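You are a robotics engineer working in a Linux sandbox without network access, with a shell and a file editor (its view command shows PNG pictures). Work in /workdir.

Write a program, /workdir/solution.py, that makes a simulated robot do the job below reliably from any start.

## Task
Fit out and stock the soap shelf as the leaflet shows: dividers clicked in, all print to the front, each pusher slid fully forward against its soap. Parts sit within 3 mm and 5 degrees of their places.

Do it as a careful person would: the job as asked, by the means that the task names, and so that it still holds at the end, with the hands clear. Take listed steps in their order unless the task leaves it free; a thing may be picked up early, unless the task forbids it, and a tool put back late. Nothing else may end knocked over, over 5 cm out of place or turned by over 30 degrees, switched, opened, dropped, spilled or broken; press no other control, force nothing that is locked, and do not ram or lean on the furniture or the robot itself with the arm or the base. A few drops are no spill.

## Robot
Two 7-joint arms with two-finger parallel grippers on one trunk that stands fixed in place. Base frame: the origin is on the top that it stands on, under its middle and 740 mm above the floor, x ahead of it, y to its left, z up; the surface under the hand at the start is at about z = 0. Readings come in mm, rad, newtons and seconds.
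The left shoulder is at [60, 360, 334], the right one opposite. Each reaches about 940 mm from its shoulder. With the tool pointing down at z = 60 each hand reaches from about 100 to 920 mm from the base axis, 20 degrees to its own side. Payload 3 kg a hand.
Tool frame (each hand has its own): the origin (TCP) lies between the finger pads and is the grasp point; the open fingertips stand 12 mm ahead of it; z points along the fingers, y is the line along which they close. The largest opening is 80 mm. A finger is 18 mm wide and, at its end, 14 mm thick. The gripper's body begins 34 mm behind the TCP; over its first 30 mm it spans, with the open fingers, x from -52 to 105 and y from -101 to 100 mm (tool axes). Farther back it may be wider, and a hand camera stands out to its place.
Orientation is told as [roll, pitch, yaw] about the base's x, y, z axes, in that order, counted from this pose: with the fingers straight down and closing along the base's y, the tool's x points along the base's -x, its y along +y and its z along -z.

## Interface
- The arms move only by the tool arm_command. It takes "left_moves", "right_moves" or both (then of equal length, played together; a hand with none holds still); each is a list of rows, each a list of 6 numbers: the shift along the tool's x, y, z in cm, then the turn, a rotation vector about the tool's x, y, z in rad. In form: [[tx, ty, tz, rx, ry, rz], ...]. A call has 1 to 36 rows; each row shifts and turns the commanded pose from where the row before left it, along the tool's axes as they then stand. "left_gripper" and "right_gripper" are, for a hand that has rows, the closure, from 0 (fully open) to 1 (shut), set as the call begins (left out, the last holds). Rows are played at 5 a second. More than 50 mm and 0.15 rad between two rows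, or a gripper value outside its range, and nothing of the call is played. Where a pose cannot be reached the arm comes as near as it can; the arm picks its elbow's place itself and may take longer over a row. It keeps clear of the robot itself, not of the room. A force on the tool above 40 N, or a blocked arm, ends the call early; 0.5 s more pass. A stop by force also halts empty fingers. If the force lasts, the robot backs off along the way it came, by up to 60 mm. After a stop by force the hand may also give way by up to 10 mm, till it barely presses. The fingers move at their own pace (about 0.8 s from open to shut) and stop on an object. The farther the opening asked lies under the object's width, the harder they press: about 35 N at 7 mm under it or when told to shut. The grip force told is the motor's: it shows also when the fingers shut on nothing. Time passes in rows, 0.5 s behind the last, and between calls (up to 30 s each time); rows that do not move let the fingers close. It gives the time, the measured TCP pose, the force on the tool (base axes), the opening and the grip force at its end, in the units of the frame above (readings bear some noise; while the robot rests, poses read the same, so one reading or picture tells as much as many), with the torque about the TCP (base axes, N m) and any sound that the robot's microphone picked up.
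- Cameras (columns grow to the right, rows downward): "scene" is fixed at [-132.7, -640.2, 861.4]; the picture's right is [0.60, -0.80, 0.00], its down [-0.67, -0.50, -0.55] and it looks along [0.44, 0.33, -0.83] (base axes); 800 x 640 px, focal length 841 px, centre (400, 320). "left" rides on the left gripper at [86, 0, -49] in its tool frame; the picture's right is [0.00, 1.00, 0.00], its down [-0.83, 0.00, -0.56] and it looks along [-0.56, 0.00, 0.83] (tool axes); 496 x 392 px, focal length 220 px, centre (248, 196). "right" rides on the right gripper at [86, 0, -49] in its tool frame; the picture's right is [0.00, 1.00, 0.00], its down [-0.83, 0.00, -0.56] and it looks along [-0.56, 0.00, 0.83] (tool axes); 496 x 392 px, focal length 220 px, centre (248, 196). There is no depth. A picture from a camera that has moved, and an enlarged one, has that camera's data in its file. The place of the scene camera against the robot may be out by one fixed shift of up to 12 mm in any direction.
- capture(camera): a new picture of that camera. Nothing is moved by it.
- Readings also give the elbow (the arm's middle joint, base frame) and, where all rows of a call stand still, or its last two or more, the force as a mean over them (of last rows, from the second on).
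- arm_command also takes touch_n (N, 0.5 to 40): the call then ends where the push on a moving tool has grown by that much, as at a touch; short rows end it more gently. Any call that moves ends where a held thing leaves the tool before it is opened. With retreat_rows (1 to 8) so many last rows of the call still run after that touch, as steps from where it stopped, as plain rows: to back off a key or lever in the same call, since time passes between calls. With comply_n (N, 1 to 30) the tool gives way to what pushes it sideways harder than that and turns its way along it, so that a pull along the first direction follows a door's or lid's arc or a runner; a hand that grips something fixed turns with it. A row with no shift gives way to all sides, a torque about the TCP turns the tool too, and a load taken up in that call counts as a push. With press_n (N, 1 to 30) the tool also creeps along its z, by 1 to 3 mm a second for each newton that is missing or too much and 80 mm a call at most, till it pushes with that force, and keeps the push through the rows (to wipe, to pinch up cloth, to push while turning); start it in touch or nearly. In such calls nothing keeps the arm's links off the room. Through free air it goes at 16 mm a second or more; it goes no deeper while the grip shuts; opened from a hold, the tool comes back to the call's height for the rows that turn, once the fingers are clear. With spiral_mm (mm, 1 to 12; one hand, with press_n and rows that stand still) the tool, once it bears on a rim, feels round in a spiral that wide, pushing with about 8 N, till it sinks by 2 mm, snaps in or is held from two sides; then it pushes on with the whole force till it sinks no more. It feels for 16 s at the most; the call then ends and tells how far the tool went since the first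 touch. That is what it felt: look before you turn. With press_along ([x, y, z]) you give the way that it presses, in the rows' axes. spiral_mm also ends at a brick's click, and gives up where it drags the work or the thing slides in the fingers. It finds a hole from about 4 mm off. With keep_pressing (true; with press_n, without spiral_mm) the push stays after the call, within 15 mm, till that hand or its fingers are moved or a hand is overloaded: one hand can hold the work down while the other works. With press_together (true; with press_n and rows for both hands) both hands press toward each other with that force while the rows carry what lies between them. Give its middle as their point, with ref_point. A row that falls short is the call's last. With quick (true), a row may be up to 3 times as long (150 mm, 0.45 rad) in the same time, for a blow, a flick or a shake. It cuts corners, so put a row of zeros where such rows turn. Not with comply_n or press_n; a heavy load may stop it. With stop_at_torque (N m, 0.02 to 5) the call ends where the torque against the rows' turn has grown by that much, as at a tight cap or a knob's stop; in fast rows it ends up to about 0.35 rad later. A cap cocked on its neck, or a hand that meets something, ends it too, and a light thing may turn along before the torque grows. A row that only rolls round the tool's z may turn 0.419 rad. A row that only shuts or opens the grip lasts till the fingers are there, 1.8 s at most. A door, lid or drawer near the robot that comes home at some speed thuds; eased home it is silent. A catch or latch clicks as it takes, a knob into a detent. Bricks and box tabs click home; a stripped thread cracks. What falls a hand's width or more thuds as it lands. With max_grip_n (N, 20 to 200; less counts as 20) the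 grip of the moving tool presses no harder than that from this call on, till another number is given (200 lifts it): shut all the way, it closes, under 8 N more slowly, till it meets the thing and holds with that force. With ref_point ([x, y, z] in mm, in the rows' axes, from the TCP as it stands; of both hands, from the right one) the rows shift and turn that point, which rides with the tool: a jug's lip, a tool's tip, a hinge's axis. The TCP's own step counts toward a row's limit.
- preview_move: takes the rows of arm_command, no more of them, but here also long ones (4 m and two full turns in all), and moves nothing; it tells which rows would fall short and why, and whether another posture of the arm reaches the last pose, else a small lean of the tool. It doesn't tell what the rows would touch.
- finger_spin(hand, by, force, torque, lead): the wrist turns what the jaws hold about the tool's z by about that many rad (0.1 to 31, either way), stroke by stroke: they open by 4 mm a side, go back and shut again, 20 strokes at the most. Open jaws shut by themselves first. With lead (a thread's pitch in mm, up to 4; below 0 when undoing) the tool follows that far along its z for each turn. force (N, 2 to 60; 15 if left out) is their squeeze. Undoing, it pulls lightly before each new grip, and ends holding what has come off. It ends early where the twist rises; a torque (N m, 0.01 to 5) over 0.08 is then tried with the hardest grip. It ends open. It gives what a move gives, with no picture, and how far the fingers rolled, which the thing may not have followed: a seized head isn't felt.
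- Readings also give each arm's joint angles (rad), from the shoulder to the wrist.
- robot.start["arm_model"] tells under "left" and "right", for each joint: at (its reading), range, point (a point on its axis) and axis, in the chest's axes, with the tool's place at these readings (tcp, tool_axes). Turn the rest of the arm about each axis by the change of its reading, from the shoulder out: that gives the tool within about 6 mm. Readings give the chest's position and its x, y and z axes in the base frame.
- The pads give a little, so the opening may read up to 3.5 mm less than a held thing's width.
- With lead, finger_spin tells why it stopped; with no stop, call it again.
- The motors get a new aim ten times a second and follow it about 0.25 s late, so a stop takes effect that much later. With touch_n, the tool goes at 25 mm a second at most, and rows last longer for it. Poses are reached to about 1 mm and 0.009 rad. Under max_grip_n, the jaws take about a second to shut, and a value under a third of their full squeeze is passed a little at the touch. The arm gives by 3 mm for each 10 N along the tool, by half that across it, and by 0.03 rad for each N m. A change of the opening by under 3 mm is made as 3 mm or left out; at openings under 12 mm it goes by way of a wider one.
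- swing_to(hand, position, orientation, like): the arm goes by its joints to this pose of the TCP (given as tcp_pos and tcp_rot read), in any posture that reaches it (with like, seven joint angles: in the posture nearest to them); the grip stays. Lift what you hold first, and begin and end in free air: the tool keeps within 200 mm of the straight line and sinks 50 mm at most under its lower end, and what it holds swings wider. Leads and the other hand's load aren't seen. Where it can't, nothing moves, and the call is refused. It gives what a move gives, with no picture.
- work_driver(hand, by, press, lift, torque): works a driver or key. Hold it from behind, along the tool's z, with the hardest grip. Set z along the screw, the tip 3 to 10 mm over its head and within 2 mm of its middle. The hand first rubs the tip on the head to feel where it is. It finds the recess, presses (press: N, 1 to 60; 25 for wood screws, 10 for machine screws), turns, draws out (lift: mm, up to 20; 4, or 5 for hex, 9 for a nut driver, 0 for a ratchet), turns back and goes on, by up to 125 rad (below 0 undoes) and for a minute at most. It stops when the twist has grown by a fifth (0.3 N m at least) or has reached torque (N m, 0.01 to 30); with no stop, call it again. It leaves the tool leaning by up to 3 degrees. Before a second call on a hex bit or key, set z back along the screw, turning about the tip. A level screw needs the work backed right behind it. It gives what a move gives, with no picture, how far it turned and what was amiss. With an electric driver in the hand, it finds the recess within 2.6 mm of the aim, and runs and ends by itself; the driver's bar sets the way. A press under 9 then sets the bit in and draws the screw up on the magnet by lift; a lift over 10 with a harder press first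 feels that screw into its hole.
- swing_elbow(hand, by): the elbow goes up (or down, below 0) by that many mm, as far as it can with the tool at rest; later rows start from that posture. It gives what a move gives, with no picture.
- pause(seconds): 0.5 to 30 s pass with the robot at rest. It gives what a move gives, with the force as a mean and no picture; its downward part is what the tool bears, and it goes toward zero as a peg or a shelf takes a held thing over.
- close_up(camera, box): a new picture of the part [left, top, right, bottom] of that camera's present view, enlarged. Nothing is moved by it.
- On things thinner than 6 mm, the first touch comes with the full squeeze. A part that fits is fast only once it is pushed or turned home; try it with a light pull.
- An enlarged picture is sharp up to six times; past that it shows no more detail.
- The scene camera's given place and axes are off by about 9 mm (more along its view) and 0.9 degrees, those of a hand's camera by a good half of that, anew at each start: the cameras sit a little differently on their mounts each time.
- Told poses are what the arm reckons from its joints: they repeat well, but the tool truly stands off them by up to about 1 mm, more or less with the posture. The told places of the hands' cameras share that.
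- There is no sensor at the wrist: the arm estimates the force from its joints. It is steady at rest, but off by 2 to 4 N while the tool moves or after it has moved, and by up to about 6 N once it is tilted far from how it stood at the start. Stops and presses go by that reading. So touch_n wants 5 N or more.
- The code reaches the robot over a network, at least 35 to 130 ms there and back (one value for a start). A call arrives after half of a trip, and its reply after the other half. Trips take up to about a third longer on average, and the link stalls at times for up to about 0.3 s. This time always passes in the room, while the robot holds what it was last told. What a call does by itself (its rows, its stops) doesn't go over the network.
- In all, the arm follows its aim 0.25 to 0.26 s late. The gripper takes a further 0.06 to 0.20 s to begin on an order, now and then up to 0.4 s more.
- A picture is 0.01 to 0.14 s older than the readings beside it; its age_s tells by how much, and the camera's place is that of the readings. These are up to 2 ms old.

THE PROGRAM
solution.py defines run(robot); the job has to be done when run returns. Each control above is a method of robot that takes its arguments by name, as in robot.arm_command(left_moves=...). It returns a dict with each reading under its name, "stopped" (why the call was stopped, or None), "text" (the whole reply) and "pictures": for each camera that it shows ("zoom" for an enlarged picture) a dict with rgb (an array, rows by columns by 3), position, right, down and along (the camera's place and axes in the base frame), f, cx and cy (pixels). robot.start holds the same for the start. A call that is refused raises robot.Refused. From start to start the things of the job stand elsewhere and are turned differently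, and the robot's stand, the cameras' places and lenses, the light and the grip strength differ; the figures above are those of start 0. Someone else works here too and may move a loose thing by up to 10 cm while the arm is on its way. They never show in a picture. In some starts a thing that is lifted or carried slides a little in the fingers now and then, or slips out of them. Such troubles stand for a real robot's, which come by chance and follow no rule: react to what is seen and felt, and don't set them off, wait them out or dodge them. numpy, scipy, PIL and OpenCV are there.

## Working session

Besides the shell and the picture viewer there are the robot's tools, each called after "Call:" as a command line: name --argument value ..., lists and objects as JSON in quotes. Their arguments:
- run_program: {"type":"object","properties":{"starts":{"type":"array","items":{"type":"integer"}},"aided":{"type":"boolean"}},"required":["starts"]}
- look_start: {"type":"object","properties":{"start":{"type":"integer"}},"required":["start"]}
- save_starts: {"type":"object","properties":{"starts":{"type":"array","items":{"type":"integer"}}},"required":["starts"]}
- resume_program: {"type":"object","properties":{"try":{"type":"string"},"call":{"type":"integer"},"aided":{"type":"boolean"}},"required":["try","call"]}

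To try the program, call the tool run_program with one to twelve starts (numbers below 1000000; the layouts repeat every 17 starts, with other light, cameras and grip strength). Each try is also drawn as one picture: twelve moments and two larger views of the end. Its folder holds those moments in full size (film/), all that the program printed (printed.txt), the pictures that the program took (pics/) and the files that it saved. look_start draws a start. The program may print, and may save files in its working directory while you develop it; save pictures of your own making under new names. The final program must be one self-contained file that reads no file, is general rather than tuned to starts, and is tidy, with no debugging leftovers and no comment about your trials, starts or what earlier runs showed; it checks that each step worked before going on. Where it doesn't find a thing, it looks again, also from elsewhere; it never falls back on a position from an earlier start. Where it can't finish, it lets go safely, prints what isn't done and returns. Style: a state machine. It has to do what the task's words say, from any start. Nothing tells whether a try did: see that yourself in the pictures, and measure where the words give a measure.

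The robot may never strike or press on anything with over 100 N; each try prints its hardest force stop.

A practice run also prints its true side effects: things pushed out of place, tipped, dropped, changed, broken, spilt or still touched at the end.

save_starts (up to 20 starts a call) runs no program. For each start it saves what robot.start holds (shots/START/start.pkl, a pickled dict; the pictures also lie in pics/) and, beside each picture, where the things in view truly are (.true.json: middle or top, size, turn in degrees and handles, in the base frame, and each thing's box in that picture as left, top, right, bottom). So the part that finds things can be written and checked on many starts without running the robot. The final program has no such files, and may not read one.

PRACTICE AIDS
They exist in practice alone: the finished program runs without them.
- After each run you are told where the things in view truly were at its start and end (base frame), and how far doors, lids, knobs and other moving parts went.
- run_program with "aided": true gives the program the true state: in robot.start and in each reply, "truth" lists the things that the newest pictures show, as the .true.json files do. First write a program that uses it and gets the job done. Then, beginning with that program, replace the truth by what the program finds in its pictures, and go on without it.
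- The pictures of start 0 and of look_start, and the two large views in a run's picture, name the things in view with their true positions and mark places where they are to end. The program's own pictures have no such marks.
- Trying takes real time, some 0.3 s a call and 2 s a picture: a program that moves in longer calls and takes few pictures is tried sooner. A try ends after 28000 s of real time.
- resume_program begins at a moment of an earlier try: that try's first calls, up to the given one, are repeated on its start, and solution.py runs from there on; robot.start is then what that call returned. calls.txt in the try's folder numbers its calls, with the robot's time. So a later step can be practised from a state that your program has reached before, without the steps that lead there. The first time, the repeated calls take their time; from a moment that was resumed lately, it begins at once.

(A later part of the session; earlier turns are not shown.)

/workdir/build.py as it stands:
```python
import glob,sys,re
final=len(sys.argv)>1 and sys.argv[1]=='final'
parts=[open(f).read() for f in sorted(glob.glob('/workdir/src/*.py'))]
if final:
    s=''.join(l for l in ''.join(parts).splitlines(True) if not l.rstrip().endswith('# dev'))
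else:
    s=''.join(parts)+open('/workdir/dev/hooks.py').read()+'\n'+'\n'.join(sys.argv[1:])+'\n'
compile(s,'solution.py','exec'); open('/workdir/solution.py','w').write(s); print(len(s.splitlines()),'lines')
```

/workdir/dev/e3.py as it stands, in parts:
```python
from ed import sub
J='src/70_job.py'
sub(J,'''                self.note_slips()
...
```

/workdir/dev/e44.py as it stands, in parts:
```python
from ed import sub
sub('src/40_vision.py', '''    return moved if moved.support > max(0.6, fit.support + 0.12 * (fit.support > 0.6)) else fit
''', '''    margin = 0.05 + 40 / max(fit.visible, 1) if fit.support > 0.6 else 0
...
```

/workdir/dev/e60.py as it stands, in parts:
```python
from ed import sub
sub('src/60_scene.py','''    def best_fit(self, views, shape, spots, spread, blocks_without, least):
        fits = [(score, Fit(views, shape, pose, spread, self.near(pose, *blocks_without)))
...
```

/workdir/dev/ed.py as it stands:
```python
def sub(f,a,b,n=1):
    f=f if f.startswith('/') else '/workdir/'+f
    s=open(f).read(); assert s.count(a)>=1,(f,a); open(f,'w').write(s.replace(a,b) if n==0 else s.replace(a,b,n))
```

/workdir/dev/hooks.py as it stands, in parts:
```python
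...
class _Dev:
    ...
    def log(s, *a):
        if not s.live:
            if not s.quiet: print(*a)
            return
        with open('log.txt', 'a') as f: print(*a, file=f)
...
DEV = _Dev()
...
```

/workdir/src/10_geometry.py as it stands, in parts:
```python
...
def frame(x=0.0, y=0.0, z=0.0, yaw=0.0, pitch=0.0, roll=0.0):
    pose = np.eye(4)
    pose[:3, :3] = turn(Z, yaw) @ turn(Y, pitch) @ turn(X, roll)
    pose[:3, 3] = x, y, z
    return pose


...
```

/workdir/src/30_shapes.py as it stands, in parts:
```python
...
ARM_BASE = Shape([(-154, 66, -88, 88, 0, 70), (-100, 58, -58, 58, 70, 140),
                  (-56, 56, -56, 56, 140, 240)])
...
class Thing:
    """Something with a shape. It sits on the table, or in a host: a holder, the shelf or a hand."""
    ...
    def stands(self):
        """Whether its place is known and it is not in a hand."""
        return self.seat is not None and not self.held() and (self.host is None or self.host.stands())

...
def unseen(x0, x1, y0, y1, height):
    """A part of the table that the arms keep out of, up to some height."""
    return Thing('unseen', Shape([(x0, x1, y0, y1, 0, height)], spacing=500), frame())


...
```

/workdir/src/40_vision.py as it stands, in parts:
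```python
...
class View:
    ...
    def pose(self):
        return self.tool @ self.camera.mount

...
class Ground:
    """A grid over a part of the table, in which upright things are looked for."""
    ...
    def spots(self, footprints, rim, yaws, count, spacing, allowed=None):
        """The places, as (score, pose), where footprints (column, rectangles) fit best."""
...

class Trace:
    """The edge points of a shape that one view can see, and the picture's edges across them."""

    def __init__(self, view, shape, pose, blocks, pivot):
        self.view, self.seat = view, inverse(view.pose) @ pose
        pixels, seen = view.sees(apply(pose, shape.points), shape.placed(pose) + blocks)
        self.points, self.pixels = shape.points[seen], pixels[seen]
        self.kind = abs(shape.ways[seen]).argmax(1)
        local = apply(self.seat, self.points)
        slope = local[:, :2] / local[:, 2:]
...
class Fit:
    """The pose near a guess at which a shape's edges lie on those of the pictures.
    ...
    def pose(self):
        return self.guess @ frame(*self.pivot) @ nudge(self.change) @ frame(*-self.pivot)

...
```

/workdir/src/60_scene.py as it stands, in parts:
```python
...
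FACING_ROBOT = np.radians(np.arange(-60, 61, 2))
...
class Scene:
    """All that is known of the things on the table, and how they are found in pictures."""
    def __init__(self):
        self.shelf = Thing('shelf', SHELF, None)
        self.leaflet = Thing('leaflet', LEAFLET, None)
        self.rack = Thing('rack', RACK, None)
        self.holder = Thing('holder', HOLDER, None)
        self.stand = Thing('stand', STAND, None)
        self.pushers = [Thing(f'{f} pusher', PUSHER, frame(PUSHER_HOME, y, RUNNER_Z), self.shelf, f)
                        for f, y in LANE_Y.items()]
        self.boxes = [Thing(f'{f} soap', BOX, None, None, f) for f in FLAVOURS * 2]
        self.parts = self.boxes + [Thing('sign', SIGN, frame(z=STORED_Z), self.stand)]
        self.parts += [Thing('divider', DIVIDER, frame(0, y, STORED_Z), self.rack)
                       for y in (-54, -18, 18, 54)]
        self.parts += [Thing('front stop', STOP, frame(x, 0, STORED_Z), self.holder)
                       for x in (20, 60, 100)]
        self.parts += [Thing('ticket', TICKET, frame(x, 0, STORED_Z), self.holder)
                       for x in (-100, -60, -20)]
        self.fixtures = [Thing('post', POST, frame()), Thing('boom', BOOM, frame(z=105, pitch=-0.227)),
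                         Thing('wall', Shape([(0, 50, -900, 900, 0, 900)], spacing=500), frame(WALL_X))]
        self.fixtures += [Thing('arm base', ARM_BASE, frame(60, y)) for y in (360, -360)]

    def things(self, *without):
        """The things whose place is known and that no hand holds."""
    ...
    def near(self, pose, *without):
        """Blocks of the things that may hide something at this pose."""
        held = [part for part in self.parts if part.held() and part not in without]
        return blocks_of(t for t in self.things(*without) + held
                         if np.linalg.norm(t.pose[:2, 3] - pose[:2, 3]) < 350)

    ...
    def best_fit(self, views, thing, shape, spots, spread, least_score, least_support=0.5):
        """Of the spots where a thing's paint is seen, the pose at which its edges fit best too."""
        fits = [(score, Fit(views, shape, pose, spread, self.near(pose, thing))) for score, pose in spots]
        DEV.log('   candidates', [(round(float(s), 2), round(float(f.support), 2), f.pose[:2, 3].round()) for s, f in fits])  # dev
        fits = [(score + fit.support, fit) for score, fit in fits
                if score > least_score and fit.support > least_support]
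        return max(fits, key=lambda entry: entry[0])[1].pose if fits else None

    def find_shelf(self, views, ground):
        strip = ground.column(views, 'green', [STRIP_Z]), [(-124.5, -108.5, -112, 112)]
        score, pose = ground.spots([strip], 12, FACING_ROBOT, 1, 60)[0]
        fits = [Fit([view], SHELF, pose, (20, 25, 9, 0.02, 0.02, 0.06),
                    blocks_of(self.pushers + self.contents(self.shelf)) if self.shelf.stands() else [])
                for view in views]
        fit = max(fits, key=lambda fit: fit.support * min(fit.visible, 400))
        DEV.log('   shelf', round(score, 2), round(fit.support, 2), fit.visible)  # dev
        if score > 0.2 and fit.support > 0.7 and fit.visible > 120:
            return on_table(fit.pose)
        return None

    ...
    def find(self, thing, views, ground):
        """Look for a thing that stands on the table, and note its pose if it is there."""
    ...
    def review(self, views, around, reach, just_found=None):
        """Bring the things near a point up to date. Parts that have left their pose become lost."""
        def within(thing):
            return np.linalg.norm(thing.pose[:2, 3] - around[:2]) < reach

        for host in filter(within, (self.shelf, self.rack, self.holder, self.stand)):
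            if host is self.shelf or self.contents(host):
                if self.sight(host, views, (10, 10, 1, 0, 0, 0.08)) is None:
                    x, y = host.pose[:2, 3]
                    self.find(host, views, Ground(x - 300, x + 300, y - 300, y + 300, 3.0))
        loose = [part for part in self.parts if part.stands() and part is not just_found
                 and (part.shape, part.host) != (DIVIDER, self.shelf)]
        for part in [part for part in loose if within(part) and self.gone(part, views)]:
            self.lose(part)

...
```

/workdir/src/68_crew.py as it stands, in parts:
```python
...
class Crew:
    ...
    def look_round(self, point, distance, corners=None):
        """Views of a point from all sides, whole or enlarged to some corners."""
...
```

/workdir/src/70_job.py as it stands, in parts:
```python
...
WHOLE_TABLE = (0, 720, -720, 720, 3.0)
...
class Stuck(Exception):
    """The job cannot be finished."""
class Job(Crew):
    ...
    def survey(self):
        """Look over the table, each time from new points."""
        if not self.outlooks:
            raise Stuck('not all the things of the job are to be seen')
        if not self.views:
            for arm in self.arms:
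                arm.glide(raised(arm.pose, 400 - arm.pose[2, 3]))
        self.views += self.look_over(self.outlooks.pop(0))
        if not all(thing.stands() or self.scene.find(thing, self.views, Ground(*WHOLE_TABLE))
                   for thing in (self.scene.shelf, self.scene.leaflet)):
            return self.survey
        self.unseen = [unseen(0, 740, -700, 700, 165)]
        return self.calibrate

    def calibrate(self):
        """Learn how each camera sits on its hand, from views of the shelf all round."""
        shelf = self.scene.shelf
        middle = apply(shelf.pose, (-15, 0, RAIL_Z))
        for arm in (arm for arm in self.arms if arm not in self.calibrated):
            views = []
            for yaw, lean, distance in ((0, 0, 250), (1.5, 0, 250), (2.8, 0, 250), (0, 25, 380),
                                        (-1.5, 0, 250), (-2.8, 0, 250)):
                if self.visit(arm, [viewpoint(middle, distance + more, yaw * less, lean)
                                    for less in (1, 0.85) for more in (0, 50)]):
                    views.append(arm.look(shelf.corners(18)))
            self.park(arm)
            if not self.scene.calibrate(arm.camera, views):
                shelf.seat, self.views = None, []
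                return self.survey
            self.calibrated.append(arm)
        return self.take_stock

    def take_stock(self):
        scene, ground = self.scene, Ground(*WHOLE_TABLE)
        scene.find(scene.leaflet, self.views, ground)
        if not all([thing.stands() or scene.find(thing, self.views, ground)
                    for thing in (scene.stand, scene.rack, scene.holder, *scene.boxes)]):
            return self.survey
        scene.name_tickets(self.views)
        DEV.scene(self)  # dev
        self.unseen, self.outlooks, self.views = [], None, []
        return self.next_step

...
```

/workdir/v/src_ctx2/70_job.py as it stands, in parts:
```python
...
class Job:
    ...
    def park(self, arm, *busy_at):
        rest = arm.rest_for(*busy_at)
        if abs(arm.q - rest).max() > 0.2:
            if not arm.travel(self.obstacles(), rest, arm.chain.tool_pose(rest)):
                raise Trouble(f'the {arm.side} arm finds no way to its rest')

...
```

View /workdir/v/a.png

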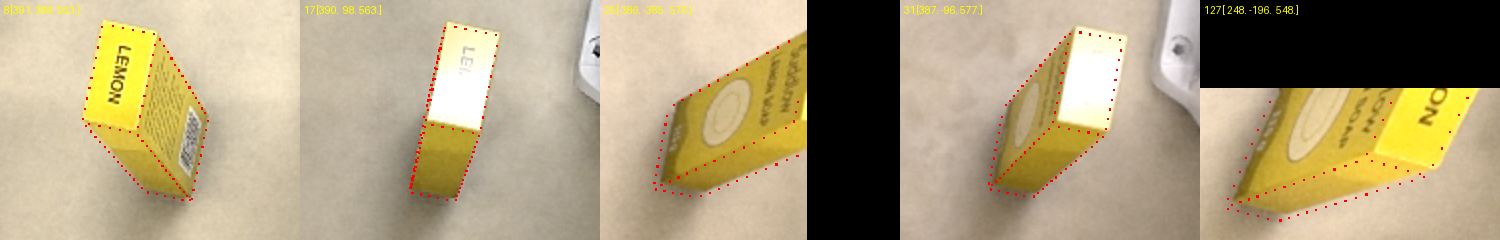

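```bash
cd /workdir/dev; python3 - <<'E'
from ed import sub
sub('src/60_scene.py','''        self.fixtures += [Thing('arm base', ARM_BASE, frame(60, y)) for y in (360, -360)]
''','''        self.fixtures += [Thing('arm base', ARM_BASE, frame(60, y)) for y in (360, -360)]
        self.likeliest = None          # the spot that looked most like the thing last looked for
''')
sub('src/60_scene.py','''        fits = [(score, Fit(views, shape, pose, spread, self.near(pose, thing))) for score, pose in spots]
''','''        self.likeliest = spots[0][1][:3, 3]
        fits = [(score, Fit(views, shape, pose, spread, self.near(pose, thing))) for score, pose in spots]
''')
sub('src/60_scene.py','''        score, pose = ground.spots([strip], 12, FACING_ROBOT, 1, 60)[0]
''','''        score, pose = ground.spots([strip], 12, FACING_ROBOT, 1, 60)[0]
        self.likeliest = pose[:3, 3]
''')
sub('src/60_scene.py','''                    x, y = host.pose[:2, 3]
                    self.find(host, views, Ground(x - 300, x + 300, y - 300, y + 300, 3.0))
''','''                    self.find(host, views, ground_round(host.pose[:3, 3]))
''')
sub('src/40_vision.py','''class Trace:
''','''def ground_round(point):
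    x, y = point[:2]
    return Ground(x - 300, x + 300, y - 300, y + 300, 3.0)


class Trace:
''')
sub('src/70_job.py','''        if not all(thing.stands() or self.scene.find(thing, self.views, Ground(*WHOLE_TABLE))
                   for thing in (self.scene.shelf, self.scene.leaflet)):
            return self.survey
        self.unseen = [unseen(0, 740, -700, 700, 165)]
        return self.calibrate
''','''        if not (self.locate(self.scene.shelf) and self.locate(self.scene.leaflet)):
            return self.survey
        self.unseen = [unseen(0, 740, -700, 700, 165)]
        return self.calibrate

    def locate(self, thing):
        """Find a thing in the views of the table, or else from close by where it seems likeliest."""
        scene = self.scene
        if thing.stands() or scene.find(thing, self.views, Ground(*WHOLE_TABLE)):
            return True
        views = self.look_round(scene.likeliest, 330)
        return bool(views) and scene.find(thing, views, ground_round(scene.likeliest))
''')
sub('src/70_job.py','''        scene, ground = self.scene, Ground(*WHOLE_TABLE)
        scene.find(scene.leaflet, self.views, ground)
        if not all([thing.stands() or scene.find(thing, self.views, ground)
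                    for thing in (scene.stand, scene.rack, scene.holder, *scene.boxes)]):
            return self.survey
''','''        """Find the holders, and with them the parts in them, and the soap."""
        scene = self.scene
        scene.find(scene.leaflet, self.views, Ground(*WHOLE_TABLE))
        if not all([self.locate(thing) for thing in (scene.stand, scene.rack, scene.holder, *scene.boxes)]):
            return self.survey
''')
E
cd ..; grep -n "script" -B3 -A6 dev/hooks.py | head -60; cat > /tmp/scr.py <<'E'
def _f(job):
    raise Stuck('probe over')
DEV.opts=dict(script=_f)
_find=Scene.find
def _forced(self,thing,views,ground):
    forced=int(os.getcwd().split('start')[-1] if 'start' in os.getcwd() else 0)
    if len(views)>6 and not thing.stands() and DEV.force:
        _find(self,thing,views,ground); thing.seat=None; DEV.log('FORCED'); return False
    return _find(self,thing,views,ground)
E
sed -n 1,30p dev/hooks.py
```

```text
120-    if 'resume' in DEV.opts:
121-        job, name = _restore(DEV.opts['resume'], robot)
122-        for k, v in DEV.opts.get('set', {}).items(): setattr(job, k, v)
123:        if 'script' in DEV.opts: return DEV.opts['script'](job)
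124-        job.run(getattr(job, DEV.opts.get('state', name)))
125-    else:
126-        job = Job(robot)
127:        if 'script' in DEV.opts:
128-            state = job.survey
129-            while state != job.next_step: state = state()
130:            return DEV.opts['script'](job)
131-        job.run(job.survey)
132-    DEV.verdict(job)
133-
134-_print = print
135-def print(*a, **k):
136-    if DEV.live and 'file' not in k:


import pickle as _pk, time as _time, os as _os
from PIL import Image as _Image, ImageDraw as _Draw
np.set_printoptions(precision=2, suppress=True, linewidth=200)
class _Dev:
    n = 0; t = 0.0; truth = None; live = False; calls = 0; opts = {}; quiet = False
    def start(s, robot):
        s.live = True; s.t0 = _time.time(); s.robot = robot
        s.truth = robot.start.get('truth')
        _pk.dump(robot.start, open('start.pkl', 'wb'))
    def log(s, *a):
        if not s.live:
            if not s.quiet: print(*a)
            return
        with open('log.txt', 'a') as f: print(*a, file=f)
    def reply(s, arm, r):
        s.t = r['time_s']; s.calls += 1
        keep = [l for l in r['text'].split('\n') if not l.startswith(('left_', 'right_', 'time_s', 'chest', 'left joints', 'right joints')) and l.strip()]
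        s.text = ' | '.join(keep)
    def glide(s, arm, target, stopped, options):
        e = arm.pose[:3, 3] - target[:3, 3]; r = Rotation.from_matrix(arm.pose[:3, :3] @ target[:3, :3].T).as_rotvec() * 1e3
        s.log('    glide', arm.side[0], target[:3, 3].round(1), 'err', e.round(1), r.round(), 'F', arm.force.round(), 'w', arm.width, options or '', s.text.replace('the force on the tool changed by as much as was asked', 'TOUCH').split('; the commanded')[0][:200])
    def swing(s, arm, q, pose, stopped):
        dq = abs(arm.q - q).max()
        if dq > 0.05 or stopped or len(s.text) > 150: s.log('    swing', arm.side[0], pose[:3, 3].round(), q, 'dq %.2f' % dq, stopped or '', s.text[:250])
    def refused(s, arm, space, why, q):
        c, r = arm.chain.balls(q[None], space.on_tool); d = cdist(c[0], space.other_centres) - space.other_radii - r[:, None]
        s.log('refused', str(why)[:24], arm.side[0], arm.q, q, 'other', arm.other.q, 'room %.0f' % space.room(q[None])[0], 'gap %.0f' % d.min(), [int(k) for k in np.unravel_index(d.argmin(), d.shape)])
    def verdict(s, job):
```

```bash
cd /workdir; cat > /tmp/scr.py <<'E'
def _f(job):
    DEV.log('probe over')
DEV.opts=dict(script=_f)
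_find=Scene.find
def _forced(self,thing,views,ground):
    if len(views)>6 and not thing.stands():
        _find(self,thing,views,ground); thing.seat=None; DEV.log('FORCED'); return False
    return _find(self,thing,views,ground)
Scene.find=_forced
E
python3 build.py "$(cat /tmp/scr.py)"
```

```text
2864 lines
```

Call:
run_program --starts '[46,43,40]' --aided true

```text
start 46: the program crashed; ended at 176 s after 147 calls; force stops 0; side effects: none; picture: runs/050_start46/film.png
truly, at the start (base frame, mm): front stop middle [320.0, -568.0, 27.0], turned -103.0 degrees; rose soap ticket middle [242.0, -550.0, 21.0], turned -103.0 degrees; rose soap box middle [567.0, 177.0, 44.0], turned 30.0 degrees; rose soap box middle [279.0, 89.0, 44.0], turned 62.0 degrees; front stop middle [359.0, -577.0, 27.0], turned -103.0 degrees; lemon soap ticket middle [281.0, -559.0, 21.0], turned -103.0 degrees; lemon soap box middle [482.0, 75.0, 44.0], turned 3.0 degrees; front stop middle [398.0, -586.0, 27.0], turned -103.0 degrees; ocean soap ticket middle [203.0, -541.0, 21.0], turned -103.0 degrees; ocean soap box middle [291.0, 342.0, 44.0], turned -10.0 degrees; offer sign middle [428.0, 172.0, 82.0], turned -91.0 degrees; divider middle [292.0, -318.0, 30.0], turned -102.0 degrees; divider middle [284.0, -353.0, 30.0], turned -102.0 degrees; divider middle [276.0, -388.0, 30.0], turned -102.0 degrees; divider middle [268.0, -423.0, 30.0], turned -102.0 degrees; ticket holder middle [301.0, -563.0, 8.0], turned -103.0 degrees
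truly, at the end (base frame, mm): front stop middle [320.0, -568.0, 27.0], turned -103.0 degrees; rose soap ticket middle [242.0, -550.0, 21.0], turned -103.0 degrees; rose soap box middle [567.0, 177.0, 44.0], turned 30.0 degrees; rose soap box middle [279.0, 89.0, 44.0], turned 62.0 degrees; front stop middle [359.0, -577.0, 27.0], turned -103.0 degrees; lemon soap ticket middle [281.0, -559.0, 21.0], turned -103.0 degrees; lemon soap box middle [113.0, 177.0, 44.0], turned -11.0 degrees; lemon soap box middle [482.0, 75.0, 44.0], turned 3.0 degrees; front stop middle [398.0, -586.0, 27.0], turned -103.0 degrees; ocean soap ticket middle [203.0, -541.0, 21.0], turned -103.0 degrees; ocean soap box middle [291.0, 342.0, 44.0], turned -10.0 degrees; ocean soap box middle [197.0, 8.0, 44.0], turned -18.0 degrees; offer sign middle [428.0, 172.0, 82.0], turned -91.0 degrees; divider middle [292.0, -318.0, 30.0], turned -102.0 degrees; divider middle [284.0, -353.0, 30.0], turned -102.0 degrees; divider middle [276.0, -388.0, 30.0], turned -102.0 degrees
truly, parts that move: left pusher slides from 0 (shut) to 118 (open) mm: -0 at the start, -0 to -0 on the way, -0 at the end
Traceback (most recent call last):
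  File "solution.py", line 2831, in run
    while state != job.next_step: state = state()
                                          ~~~~~^^
  File "solution.py", line 2166, in survey
    raise Stuck('not all the things of the job are to be seen')
<run_path>.Stuck: not all the things of the job are to be seen

start 43: the program ran to its end; ended at 387 s after 274 calls; force stops 0; side effects: none; picture: runs/050_start43/film.png
truly, at the start (base frame, mm): front stop middle [280.0, -240.0, 27.0], turned -80.0 degrees; rose soap ticket middle [201.0, -254.0, 21.0], turned -80.0 degrees; rose soap box middle [309.0, 506.0, 44.0], turned 52.0 degrees; rose soap box middle [421.0, 637.0, 44.0], turned 46.0 degrees; front stop middle [320.0, -234.0, 27.0], turned -80.0 degrees; lemon soap ticket middle [241.0, -247.0, 21.0], turned -80.0 degrees; lemon soap box middle [234.0, 353.0, 44.0], turned 85.0 degrees; lemon soap box middle [353.0, 316.0, 44.0], turned -43.0 degrees; front stop middle [359.0, -227.0, 27.0], turned -80.0 degrees; ocean soap ticket middle [162.0, -260.0, 21.0], turned -80.0 degrees; ocean soap box middle [601.0, 336.0, 44.0], turned -172.0 degrees; ocean soap box middle [306.0, 419.0, 44.0], turned -126.0 degrees; offer sign middle [449.0, 393.0, 82.0], turned -82.0 degrees; divider middle [352.0, -17.0, 30.0], turned -96.0 degrees; divider middle [348.0, -53.0, 30.0], turned -96.0 degrees; divider middle [345.0, -89.0, 30.0], turned -96.0 degrees
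truly, at the end (base frame, mm): rose soap box middle [309.0, 506.0, 44.0], turned 52.0 degrees; rose soap box middle [421.0, 637.0, 44.0], turned 46.0 degrees; front stop middle [320.0, -234.0, 27.0], turned -80.0 degrees; lemon soap ticket middle [241.0, -247.0, 21.0], turned -80.0 degrees; lemon soap box middle [234.0, 353.0, 44.0], turned 85.0 degrees; lemon soap box middle [353.0, 316.0, 44.0], turned -43.0 degrees; front stop middle [359.0, -227.0, 27.0], turned -80.0 degrees; ocean soap box middle [601.0, 336.0, 44.0], turned -172.0 degrees; ocean soap box middle [306.0, 419.0, 44.0], turned -126.0 degrees; offer sign middle [449.0, 393.0, 82.0], turned -82.0 degrees; divider middle [352.0, -17.0, 30.0], turned -96.0 degrees; divider middle [348.0, -53.0, 30.0], turned -96.0 degrees; divider middle [345.0, -89.0, 30.0], turned -96.0 degrees; divider middle [341.0, -125.0, 30.0], turned -96.0 degrees; leaflet middle [602.0, 83.0, 133.0], turned -93.0 degrees; sign holder middle [448.0, 393.0, 16.0], turned -82.0 degrees

start 40: the program crashed; ended at 160 s after 136 calls; force stops 0; side effects: none; picture: runs/050_start40/film.png
truly, at the start (base frame, mm): front stop middle [258.0, -587.0, 27.0], turned -77.0 degrees; rose soap ticket middle [180.0, -604.0, 21.0], turned -77.0 degrees; rose soap box middle [319.0, 261.0, 44.0], turned -134.0 degrees; front stop middle [297.0, -578.0, 27.0], turned -77.0 degrees; lemon soap ticket middle [219.0, -595.0, 21.0], turned -77.0 degrees; lemon soap box middle [252.0, 128.0, 44.0], turned 11.0 degrees; lemon soap box middle [484.0, -8.0, 44.0], turned -103.0 degrees; front stop middle [336.0, -569.0, 27.0], turned -77.0 degrees; ocean soap ticket middle [141.0, -613.0, 21.0], turned -77.0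 degrees; offer sign middle [376.0, 111.0, 82.0], turned -85.0 degrees; divider middle [309.0, -376.0, 30.0], turned -91.0 degrees; divider middle [309.0, -412.0, 30.0], turned -91.0 degrees; divider middle [309.0, -448.0, 30.0], turned -91.0 degrees; divider middle [308.0, -484.0, 30.0], turned -91.0 degrees; leaflet middle [562.0, -333.0, 133.0], turned -92.0 degrees; left pusher middle [357.0, -134.0, 44.0], slid to -0.0 (shut 0.0, open 118.0)
truly, at the end (base frame, mm): front stop middle [258.0, -587.0, 27.0], turned -77.0 degrees; rose soap ticket middle [180.0, -604.0, 21.0], turned -77.0 degrees; rose soap box middle [319.0, 261.0, 44.0], turned -134.0 degrees; rose soap box middle [207.0, -23.0, 44.0], turned -14.0 degrees; front stop middle [297.0, -578.0, 27.0], turned -77.0 degrees; lemon soap ticket middle [219.0, -595.0, 21.0], turned -77.0 degrees; lemon soap box middle [252.0, 128.0, 44.0], turned 11.0 degrees; lemon soap box middle [484.0, -8.0, 44.0], turned -103.0 degrees; front stop middle [336.0, -569.0, 27.0], turned -77.0 degrees; ocean soap ticket middle [141.0, -613.0, 21.0], turned -77.0 degrees; ocean soap box middle [92.0, 29.0, 44.0], turned -53.0 degrees; ocean soap box middle [80.0, 129.0, 44.0], turned -92.0 degrees; offer sign middle [376.0, 111.0, 82.0], turned -85.0 degrees; divider middle [309.0, -376.0, 30.0], turned -91.0 degrees; divider middle [309.0, -412.0, 30.0], turned -91.0 degrees; divider middle [309.0, -448.0, 30.0], turned -91.0 degrees
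truly, parts that move: left pusher slides from 0 (shut) to 118 (open) mm: -0 at the start, -0 to -0 on the way, -0 at the end
Traceback (most recent call last):
  File "solution.py", line 2831, in run
    while state != job.next_step: state = state()
                                          ~~~~~^^
  File "solution.py", line 2166, in survey
    raise Stuck('not all the things of the job are to be seen')
<run_path>.Stuck: not all the things of the job are to be seen
```

```bash
cd /workdir; for s in 46 40; do grep -av "swing\|glide\|supports" runs/050_start$s/log.txt | cut -c1-170 | head -22; echo; done; grep -a "found\|TRUE" runs/050_start43/log.txt | cut -c1-100 | tail -n 24
```

```text
   shelf 0.42 0.98 722
  found shelf (array([ 341.6, -152.2,    0. ]), -0.3)
FORCED
   shelf 0.86 0.89 1036
  found shelf (array([ 346.4, -143.3,    0. ]), 0.3)
   candidates [(0.54, 0.66, array([ 522., -229.])), (0.43, 0.54, array([ 531., -164.])), (0.42, 0.51, array([ 504., -313.]))]
  found leaflet (array([ 522.3, -228.7,    2.1]), -9.2)
FORCED
   candidates [(0.29, 0.63, array([ 519., -222.])), (0.24, 0.53, array([ 504., -312.])), (0.22, 0.54, array([ 526., -182.]))]
  found leaflet None
   candidates [(0.51, 0.68, array([ 520., -228.])), (0.4, 0.5, array([ 504., -314.])), (0.4, 0.48, array([ 527., -189.]))]
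  found leaflet (array([ 520. , -228.1,    7.2]), -10.4)
FORCED
   candidates [(0.3, 0.67, array([ 518., -222.])), (0.25, 0.48, array([ 502., -330.])), (0.24, 0.58, array([ 524., -182.]))]
  found leaflet None
   candidates [(0.5, 0.64, array([ 520., -228.])), (0.39, 0.47, array([ 505., -305.])), (0.39, 0.47, array([ 527., -187.]))]
  found leaflet (array([ 519.9, -228. ,    7.7]), -10.6)
FORCED
   candidates [(0.28, 0.65, array([ 519., -222.])), (0.23, 0.46, array([ 502., -331.])), (0.22, 0.46, array([ 534., -184.]))]
  found leaflet None

   shelf 0.59 0.97 1036
  found shelf (array([ 298.4, -205.5,    0. ]), 0.5)
FORCED
   shelf 0.54 0.93 1036
  found shelf (array([ 298.2, -192.3,    0. ]), 0.3)
   candidates [(0.51, 0.72, array([ 470., -333.])), (0.42, 0.33, array([ 478., -299.])), (0.4, 0.44, array([ 474., -399.]))]
  found leaflet (array([ 469.9, -333.2,   11.8]), -2.8)
FORCED
   candidates [(0.46, 0.73, array([ 465., -338.])), (0.43, 0.57, array([ 476., -225.])), (0.42, 0.6, array([ 468., -394.]))]
  found leaflet (array([ 465.2, -337.7,   10.4]), -1.4)
   shelf 0.74 0.99 1036
  found shelf (array([ 293.1, -207.2,    0. ]), 0.4)
FORCED
   shelf 0.57 0.94 1034
  found shelf (array([ 301.1, -192. ,    0. ]), 0.3)
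   shelf 0.82 0.92 1036
  found shelf (array([ 293. , -207.2,    0. ]), 0.4)
FORCED
   shelf 0.61 0.94 1034
  found shelf (array([ 301.2, -191.9,    0. ]), 0.2)

  found shelf (array([349.2, 148.8,   0. ]), 0.3)
  found shelf (array([351.6, 149.9,   0. ]), 0.2)
  found leaflet (array([508.9,  94.9,   1.9]), -4.0)
  found leaflet (array([507.8,  85.3,   7.5]), -2.7)
  found leaflet (array([505.6,  86.1,  10.1]), -3.8)
  found stand None
  found stand (array([450.1, 393.9,   0. ]), 8.1)
  found rack (array([346.8, -71. ,   0. ]), -5.7)
  found rack (array([346.4, -71. ,   0. ]), -5.8)
  found holder (array([ 259.6, -243.5,    0. ]), 9.6)
  found holder (array([ 260.1, -243.1,   -0. ]), 9.5)
  found rose soap (array([421.6, 638.4,   0. ]), -44.2)
  found rose soap (array([421.1, 638. ,   0. ]), -44.7)
  found lemon soap (array([234.9, 353.3,   0. ]), -4.1)
  found lemon soap (array([234.4, 352.9,   0. ]), -5.3)
  found ocean soap (array([306.4, 419.7,   0. ]), -35.7)
  found ocean soap (array([305.8, 419.4,   0. ]), -35.4)
  found rose soap (array([308.8, 507.1,   0. ]), -38.6)
  found rose soap (array([308.6, 506.5,   0. ]), -38.5)
  found lemon soap (array([352.8, 316.9,   0. ]), 46.6)
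  found lemon soap (array([352.6, 316.6,   0. ]), 46.5)
  found ocean soap (array([602.1, 335.7,  -0. ]), -83.0)
  found ocean soap (array([601.1, 336.5,   0. ]), -81.4)
```

```bash
cd /workdir; grep -a "supports\|calibrated\|refused\|TROUBLE" runs/050_start40/log.txt | cut -c1-170 | head; echo; grep -a "supports\|calibrated" runs/049_start40/log.txt | cut -c1-170 | head -10; grep -a -B1 "found stand" runs/050_start43/log.txt runs/049_start43/log.txt | cut -c1-200; sed -n 217,422p src/40_vision.py
```

```text
  supports []
  supports []
  supports []

  supports [0.96, 0.95, 0.99, 0.97, 0.96, 0.96]
  supports [0.99, 0.98, 0.99, 0.97, 0.99, 0.97]
  supports [0.98, 0.98, 0.99, 0.97, 0.99, 0.97]
  supports [0.98, 0.98, 0.99, 0.97, 0.99, 0.97]
calibrated [ 2.8  -7.53  7.95  8.17  0.29 -2.53] [ 299.95 -200.11   -0.03    0.      0.     -0.  ]
  supports [0.95, 0.95, 0.99, 0.99, 1.0, 0.99]
  supports [0.98, 0.98, 0.99, 0.99, 1.0, 0.99]
  supports [0.98, 0.98, 0.99, 0.99, 1.0, 0.99]
  supports [0.98, 0.99, 0.99, 0.99, 1.0, 0.99]
calibrated [3.97 1.94 6.59 0.3  2.54 5.54] [ 300.22 -199.96   -0.26    0.      0.      0.  ]
runs/050_start43/log.txt-   candidates [(0.32, 0.49, array([448., 394.])), (0.32, 0.5, array([450., 403.])), (0.31, 0.48, array([448., 439.]))]
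runs/050_start43/log.txt:  found stand None
--
runs/050_start43/log.txt-   candidates [(0.33, 0.62, array([450., 394.])), (0.29, 0.6, array([450., 394.])), (0.28, 0.62, array([450., 394.]))]
runs/050_start43/log.txt:  found stand (array([450.1, 393.9,   0. ]), 8.1)
--
runs/049_start43/log.txt-   candidates [(0.31, 0.46, array([448., 395.])), (0.3, 0.48, array([449., 395.])), (0.29, 0.45, array([447., 440.]))]
runs/049_start43/log.txt:  found stand None
--
runs/049_start43/log.txt-   candidates [(0.27, 0.72, array([450., 395.])), (0.23, 0.72, array([450., 395.])), (0.22, 0.73, array([450., 395.]))]
runs/049_start43/log.txt:  found stand (array([450.1, 394.6,   0. ]), 8.4)
def ground_round(point):
    x, y = point[:2]
    return Ground(x - 300, x + 300, y - 300, y + 300, 3.0)


class Trace:
    """The edge points of a shape that one view can see, and the picture's edges across them."""

    def __init__(self, view, shape, pose, blocks, pivot):
        self.view, self.seat = view, inverse(view.pose) @ pose
        pixels, seen = view.sees(apply(pose, shape.points), shape.placed(pose) + blocks)
        self.points, self.pixels = shape.points[seen], pixels[seen]
        self.kind = abs(shape.ways[seen]).argmax(1)
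        local = apply(self.seat, self.points)
        slope = local[:, :2] / local[:, 2:]
        way = shape.ways[seen] @ self.seat[:3, :3].T
        self.along = unit(way[:, :2] - slope * way[:, 2:] + 1e-9)
        self.across = self.along[:, ::-1] * (-1, 1)
        pull = np.c_[self.across, -(self.across * slope).sum(1)] @ self.seat[:3, :3]
        pull *= view.f / local[:, 2:]
        self.levers = self.points - pivot
        self.jacobian = np.c_[pull, np.cross(self.levers, pull)]

    def worth(self, chosen, changes, edges):
        """How much edge the chosen points meet after each of many changes of the pose."""
        levers = self.levers[chosen]
        motion = np.concatenate([np.tile(np.eye(3)[:, None], (1, len(levers), 1)),
                                 np.cross(np.eye(3)[:, None], levers)]) @ self.seat[:3, :3].T
        local = np.float32(apply(self.seat, self.points[chosen])) + (
            np.float32(changes) @ np.float32(motion).reshape(6, -1)).reshape(len(changes), -1, 3)
        scale = np.float32(self.view.f) / np.maximum(local[..., 2], 1)
        u, v = (np.clip(local[..., k] * scale + (self.view.centre[k] + 0.5), 0,
                        self.view.size[k] - 1).astype(int) for k in (0, 1))
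        bearing = np.arctan2(self.across[chosen, 1], self.across[chosen, 0])
        return edges[np.rint(bearing / BEARINGS[1]).astype(int) % 8, v, u] / np.float32(255)

    def nearest(self, reach):
        """Offset in pixels of the likeliest edge from each point, and whether there is one."""
        offsets = np.arange(-reach - 2, reach + 2.25, 0.5)
        line = self.pixels[:, None] + offsets[:, None] * self.across[:, None]
        values = sum(sample(self.view.soft, line + k * self.along[:, None])
                     for k in (-1.5, 0, 1.5)) / 3
        strength = np.linalg.norm(values[:, 4:] - values[:, :-4], axis=2) / 2
        offsets, middle = offsets[3:-3], strength[:, 1:-1]
        peaks = middle * ((middle >= strength[:, 2:]) & (middle >= strength[:, :-2]))
        best = (np.sqrt(peaks) * np.exp(-(offsets / reach) ** 2)).argmax(1)
        a, b, c = (strength[np.arange(len(best)), best + k] for k in range(3))
        fine = np.clip((a - c) / np.minimum(2 * (a - 2 * b + c), -1e-6), -1, 1)
        return offsets[best] + fine / 2, peaks[np.arange(len(best)), best] > 0.12


def fair_weights(traces):
    """Weights of the edge points by which the short edges count about as much as the long ones."""
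    kind = np.concatenate([t.kind for t in traces])
    weights = 1 / (np.bincount(kind)[kind] + 0.1 * len(kind))
    return weights / weights.sum()


def robust_step(jacobian, error, spread, drift, floor=0.3):
    """The change that explains the errors best while the whole change stays within the spread."""
    step = np.zeros(len(spread))
    for _ in range(5):
        rest = error - jacobian @ step
        noise = max(floor, 1.5 * np.median(abs(rest)))
        weight = 1 / (1 + (rest / noise / 2) ** 2) ** 2 / (3 * noise) ** 2
        normal = jacobian.T @ (jacobian * weight[:, None]) + np.diag(1 / spread ** 2)
        step = np.linalg.solve(normal, jacobian.T @ (weight * error) - drift / spread ** 2)
    return step


class Fit:
    """The pose near a guess at which a shape's edges lie on those of the pictures.

    The spread tells how far off the guess may be: three shifts and three turns in the shape's
    axes, about the pivot. Support is the share of visible edge points that found their edge.
    """

    def __init__(self, views, shape, guess, spread, blocks=(), pivot=(0, 0, 0)):
        self.views, self.shape, self.guess = views, shape, guess
        self.blocks, self.pivot = list(blocks), np.array(pivot, float)
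        self.spread = np.maximum(np.array(spread, float), 1e-5)
        self.change, self.support, self.marks = np.zeros(6), 0.0, []
        self.visible = sum(len(trace.points) for trace in self.traces())
        if self.visible:
            self.search()
            for reach in (3, 2, 2):
                self.refine(reach)

    @property
    def pose(self):
        return self.guess @ frame(*self.pivot) @ nudge(self.change) @ frame(*-self.pivot)

    def traces(self):
        traces = [Trace(v, self.shape, self.pose, self.blocks, self.pivot) for v in self.views]
        traces = [t for t in traces if len(t.points)]
        return traces if sum(len(t.points) for t in traces) > 12 else []

    def search(self):
        """Try many poses within the spread, keeping the best while the tolerance narrows."""
        random, traces = np.random.default_rng(0), self.traces()
        swings = [np.percentile(np.linalg.norm(t.jacobian * self.spread, axis=1), 80) for t in traces]
        weights = fair_weights(traces)
        drawn = np.bincount(random.choice(len(weights), 400, p=weights), minlength=len(weights))
        drawn = np.split(drawn, np.cumsum([len(t.points) for t in traces]))
        tries = random.uniform(-1, 1, (1500, 6)) * self.spread
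        tries[0] = 0
        scan = np.linspace(-1, 1, 81)[:, None] * self.spread
        for share in (1 / 8, 1 / 16, 1 / 32, 1 / 64, 1 / 128):
            score = -0.5 * ((tries / self.spread) ** 2).sum(1)
            for trace, swing, count in zip(traces, swings, drawn):
                if count.any():
                    edges = trace.view.edges_near(min(swing * share + 0.5, 20))
                    score += trace.worth(count > 0, tries, edges) @ count[count > 0]
            best = tries[np.argsort(-score)[:20]]
            if max(swings) * share < 0.5:
                break
            near = best.repeat(40, 0) + random.normal(0, share, (800, 6)) * self.spread
            lines = [np.where(np.arange(6) == axis, scan, best[0]) for axis in range(6)]
            tries = np.clip(np.concatenate([best, near, *lines]), -self.spread, self.spread)
        self.change = best[0]

    def refine(self, reach):
        traces = self.traces()
        found = [t.nearest(reach) for t in traces]
        if sum(good.sum() for _, good in found) < 8:
            self.support = 0.0
            return
        self.marks = [(t.view, t.points[good], t.across[good],
                       t.pixels[good] + offset[good, None] * t.across[good])
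                      for t, (offset, good) in zip(traces, found)]
        jacobian = np.concatenate([t.jacobian for t in traces])
        offset, good = (np.concatenate(part) for part in zip(*found))
        step = robust_step(jacobian[good], offset[good], self.spread / 2, self.change)
        self.change += step
        tolerance = np.maximum(1.3, 0.3 * np.linalg.norm(jacobian[:, :3], axis=1))
        self.support = fair_weights(traces) @ (good & (abs(offset - jacobian @ step) < tolerance))


def steady_fit(views, shape, guess, spread, blocks):
    """A fit that takes a thing to have stayed where it was, unless it fits clearly better elsewhere."""
    fit = Fit(views, shape, guess, np.minimum(spread, 2), blocks)
    if fit.support > 0.88 or max(spread) <= 2:
        return fit
    moved = Fit(views, shape, guess, spread, blocks)
    margin = 0.05 + 40 / max(fit.visible, 1) if fit.support > 0.6 else 0
    return moved if moved.support > fit.support + margin else fit


def calibrate(camera, shelf, marks):
    """Settle the camera's seat and the shelf's pose on edge marks from several hand poses."""
    spread = np.array([5, 5, 12, 0.01, 0.01, 0.01, 30, 30, 0.3, 0.2])

    def errors(x):
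        camera.mount = camera.drawn @ nudge(x[:6])
        pose = shelf @ frame(*x[6:])
        return np.concatenate([((pixels - view.project(apply(pose, points))[0]) * across).sum(1)
                               for view, points, across, pixels in marks])

    x = np.r_[step_of(inverse(camera.drawn) @ camera.mount), 0, 0, -shelf[2, 3], 0]
    shelf, x[8] = raised(shelf, -shelf[2, 3]), 0
    for _ in range(3):
        error = errors(x)
        jacobian = np.column_stack([(error - errors(x + d)) / 1e-4 for d in np.eye(10) * 1e-4])
        x += robust_step(jacobian / 3, error / 3, spread, x, floor=0.6)
    camera.mount = camera.drawn @ nudge(x[:6])
    return shelf @ frame(*x[6:])


FRONT = frame(pitch=-np.pi / 2)
PRINTS = {   # the middle of the telling part of the print, facing along z, and its half sizes
    BOX: (frame(z=BOX.height), 9, 23),
    TICKET: (frame(-1.5, -13, 22) @ FRONT, 8, 10.5),
    SIGN: (frame(-1.5, 0, 129) @ FRONT, 11, 80),
}


def word_picture(flavour):
    ink = np.zeros((80, 400), np.uint8)
    cv2.putText(ink, flavour.upper(), (10, 60), cv2.FONT_HERSHEY_DUPLEX, 2, 255, 7)
    left, top, width, height = cv2.boundingRect(ink)
    word = np.float32(ink[top:top + height, left:left + width]) * (-1 if flavour == 'lemon' else 1)
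    return cv2.GaussianBlur(cv2.resize(word, (68, 15), interpolation=cv2.INTER_AREA), (0, 0), 0.9)


def read_print(views, part, pose, blocks):
    """How well the pictures show a part's print as it would be at this pose; NaN if out of sight.

    A box is known by the name on its top, a ticket by its white label, the sign by its letters.
    """
    middle, height, width = PRINTS[part.shape]
    face, scores = pose @ middle, []
    x, y = np.mgrid[height:-height:-0.5, width:-width:-0.5]
    points = apply(face, np.dstack([x, y, 0 * x]))
    for view in views:
        slant = unit(view.pose[:3, 3] - face[:3, 3]) @ face[:3, 2]
        if slant > 0.3 and view.sees(points[::5, ::5].reshape(-1, 3), blocks)[1].mean() > 0.8:
            pixels = view.project(points)[0]
            if part.shape is BOX:
                lid = sample(view.soft.sum(2), pixels)
                scores.append(cv2.matchTemplate(lid, word_picture(part.flavour),
                                                cv2.TM_CCOEFF_NORMED).max())
            else:
                pale = sample(view.cue('pale'), pixels).mean()
                scores.append(min(1.0, pale * (3 if part.shape is SIGN else 1.3)))
    return max(scores, default=np.nan)
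```

```bash
cd /workdir/dev; python3 - <<'E'
from ed import sub
sub('src/70_job.py','''            views = []
            for yaw, lean, distance in ((0, 0, 250)''','''            views = []
            self.park(arm.other)
            for yaw, lean, distance in ((0, 0, 250)''')
E
cd ..; python3 build.py
```

```text
2857 lines
```

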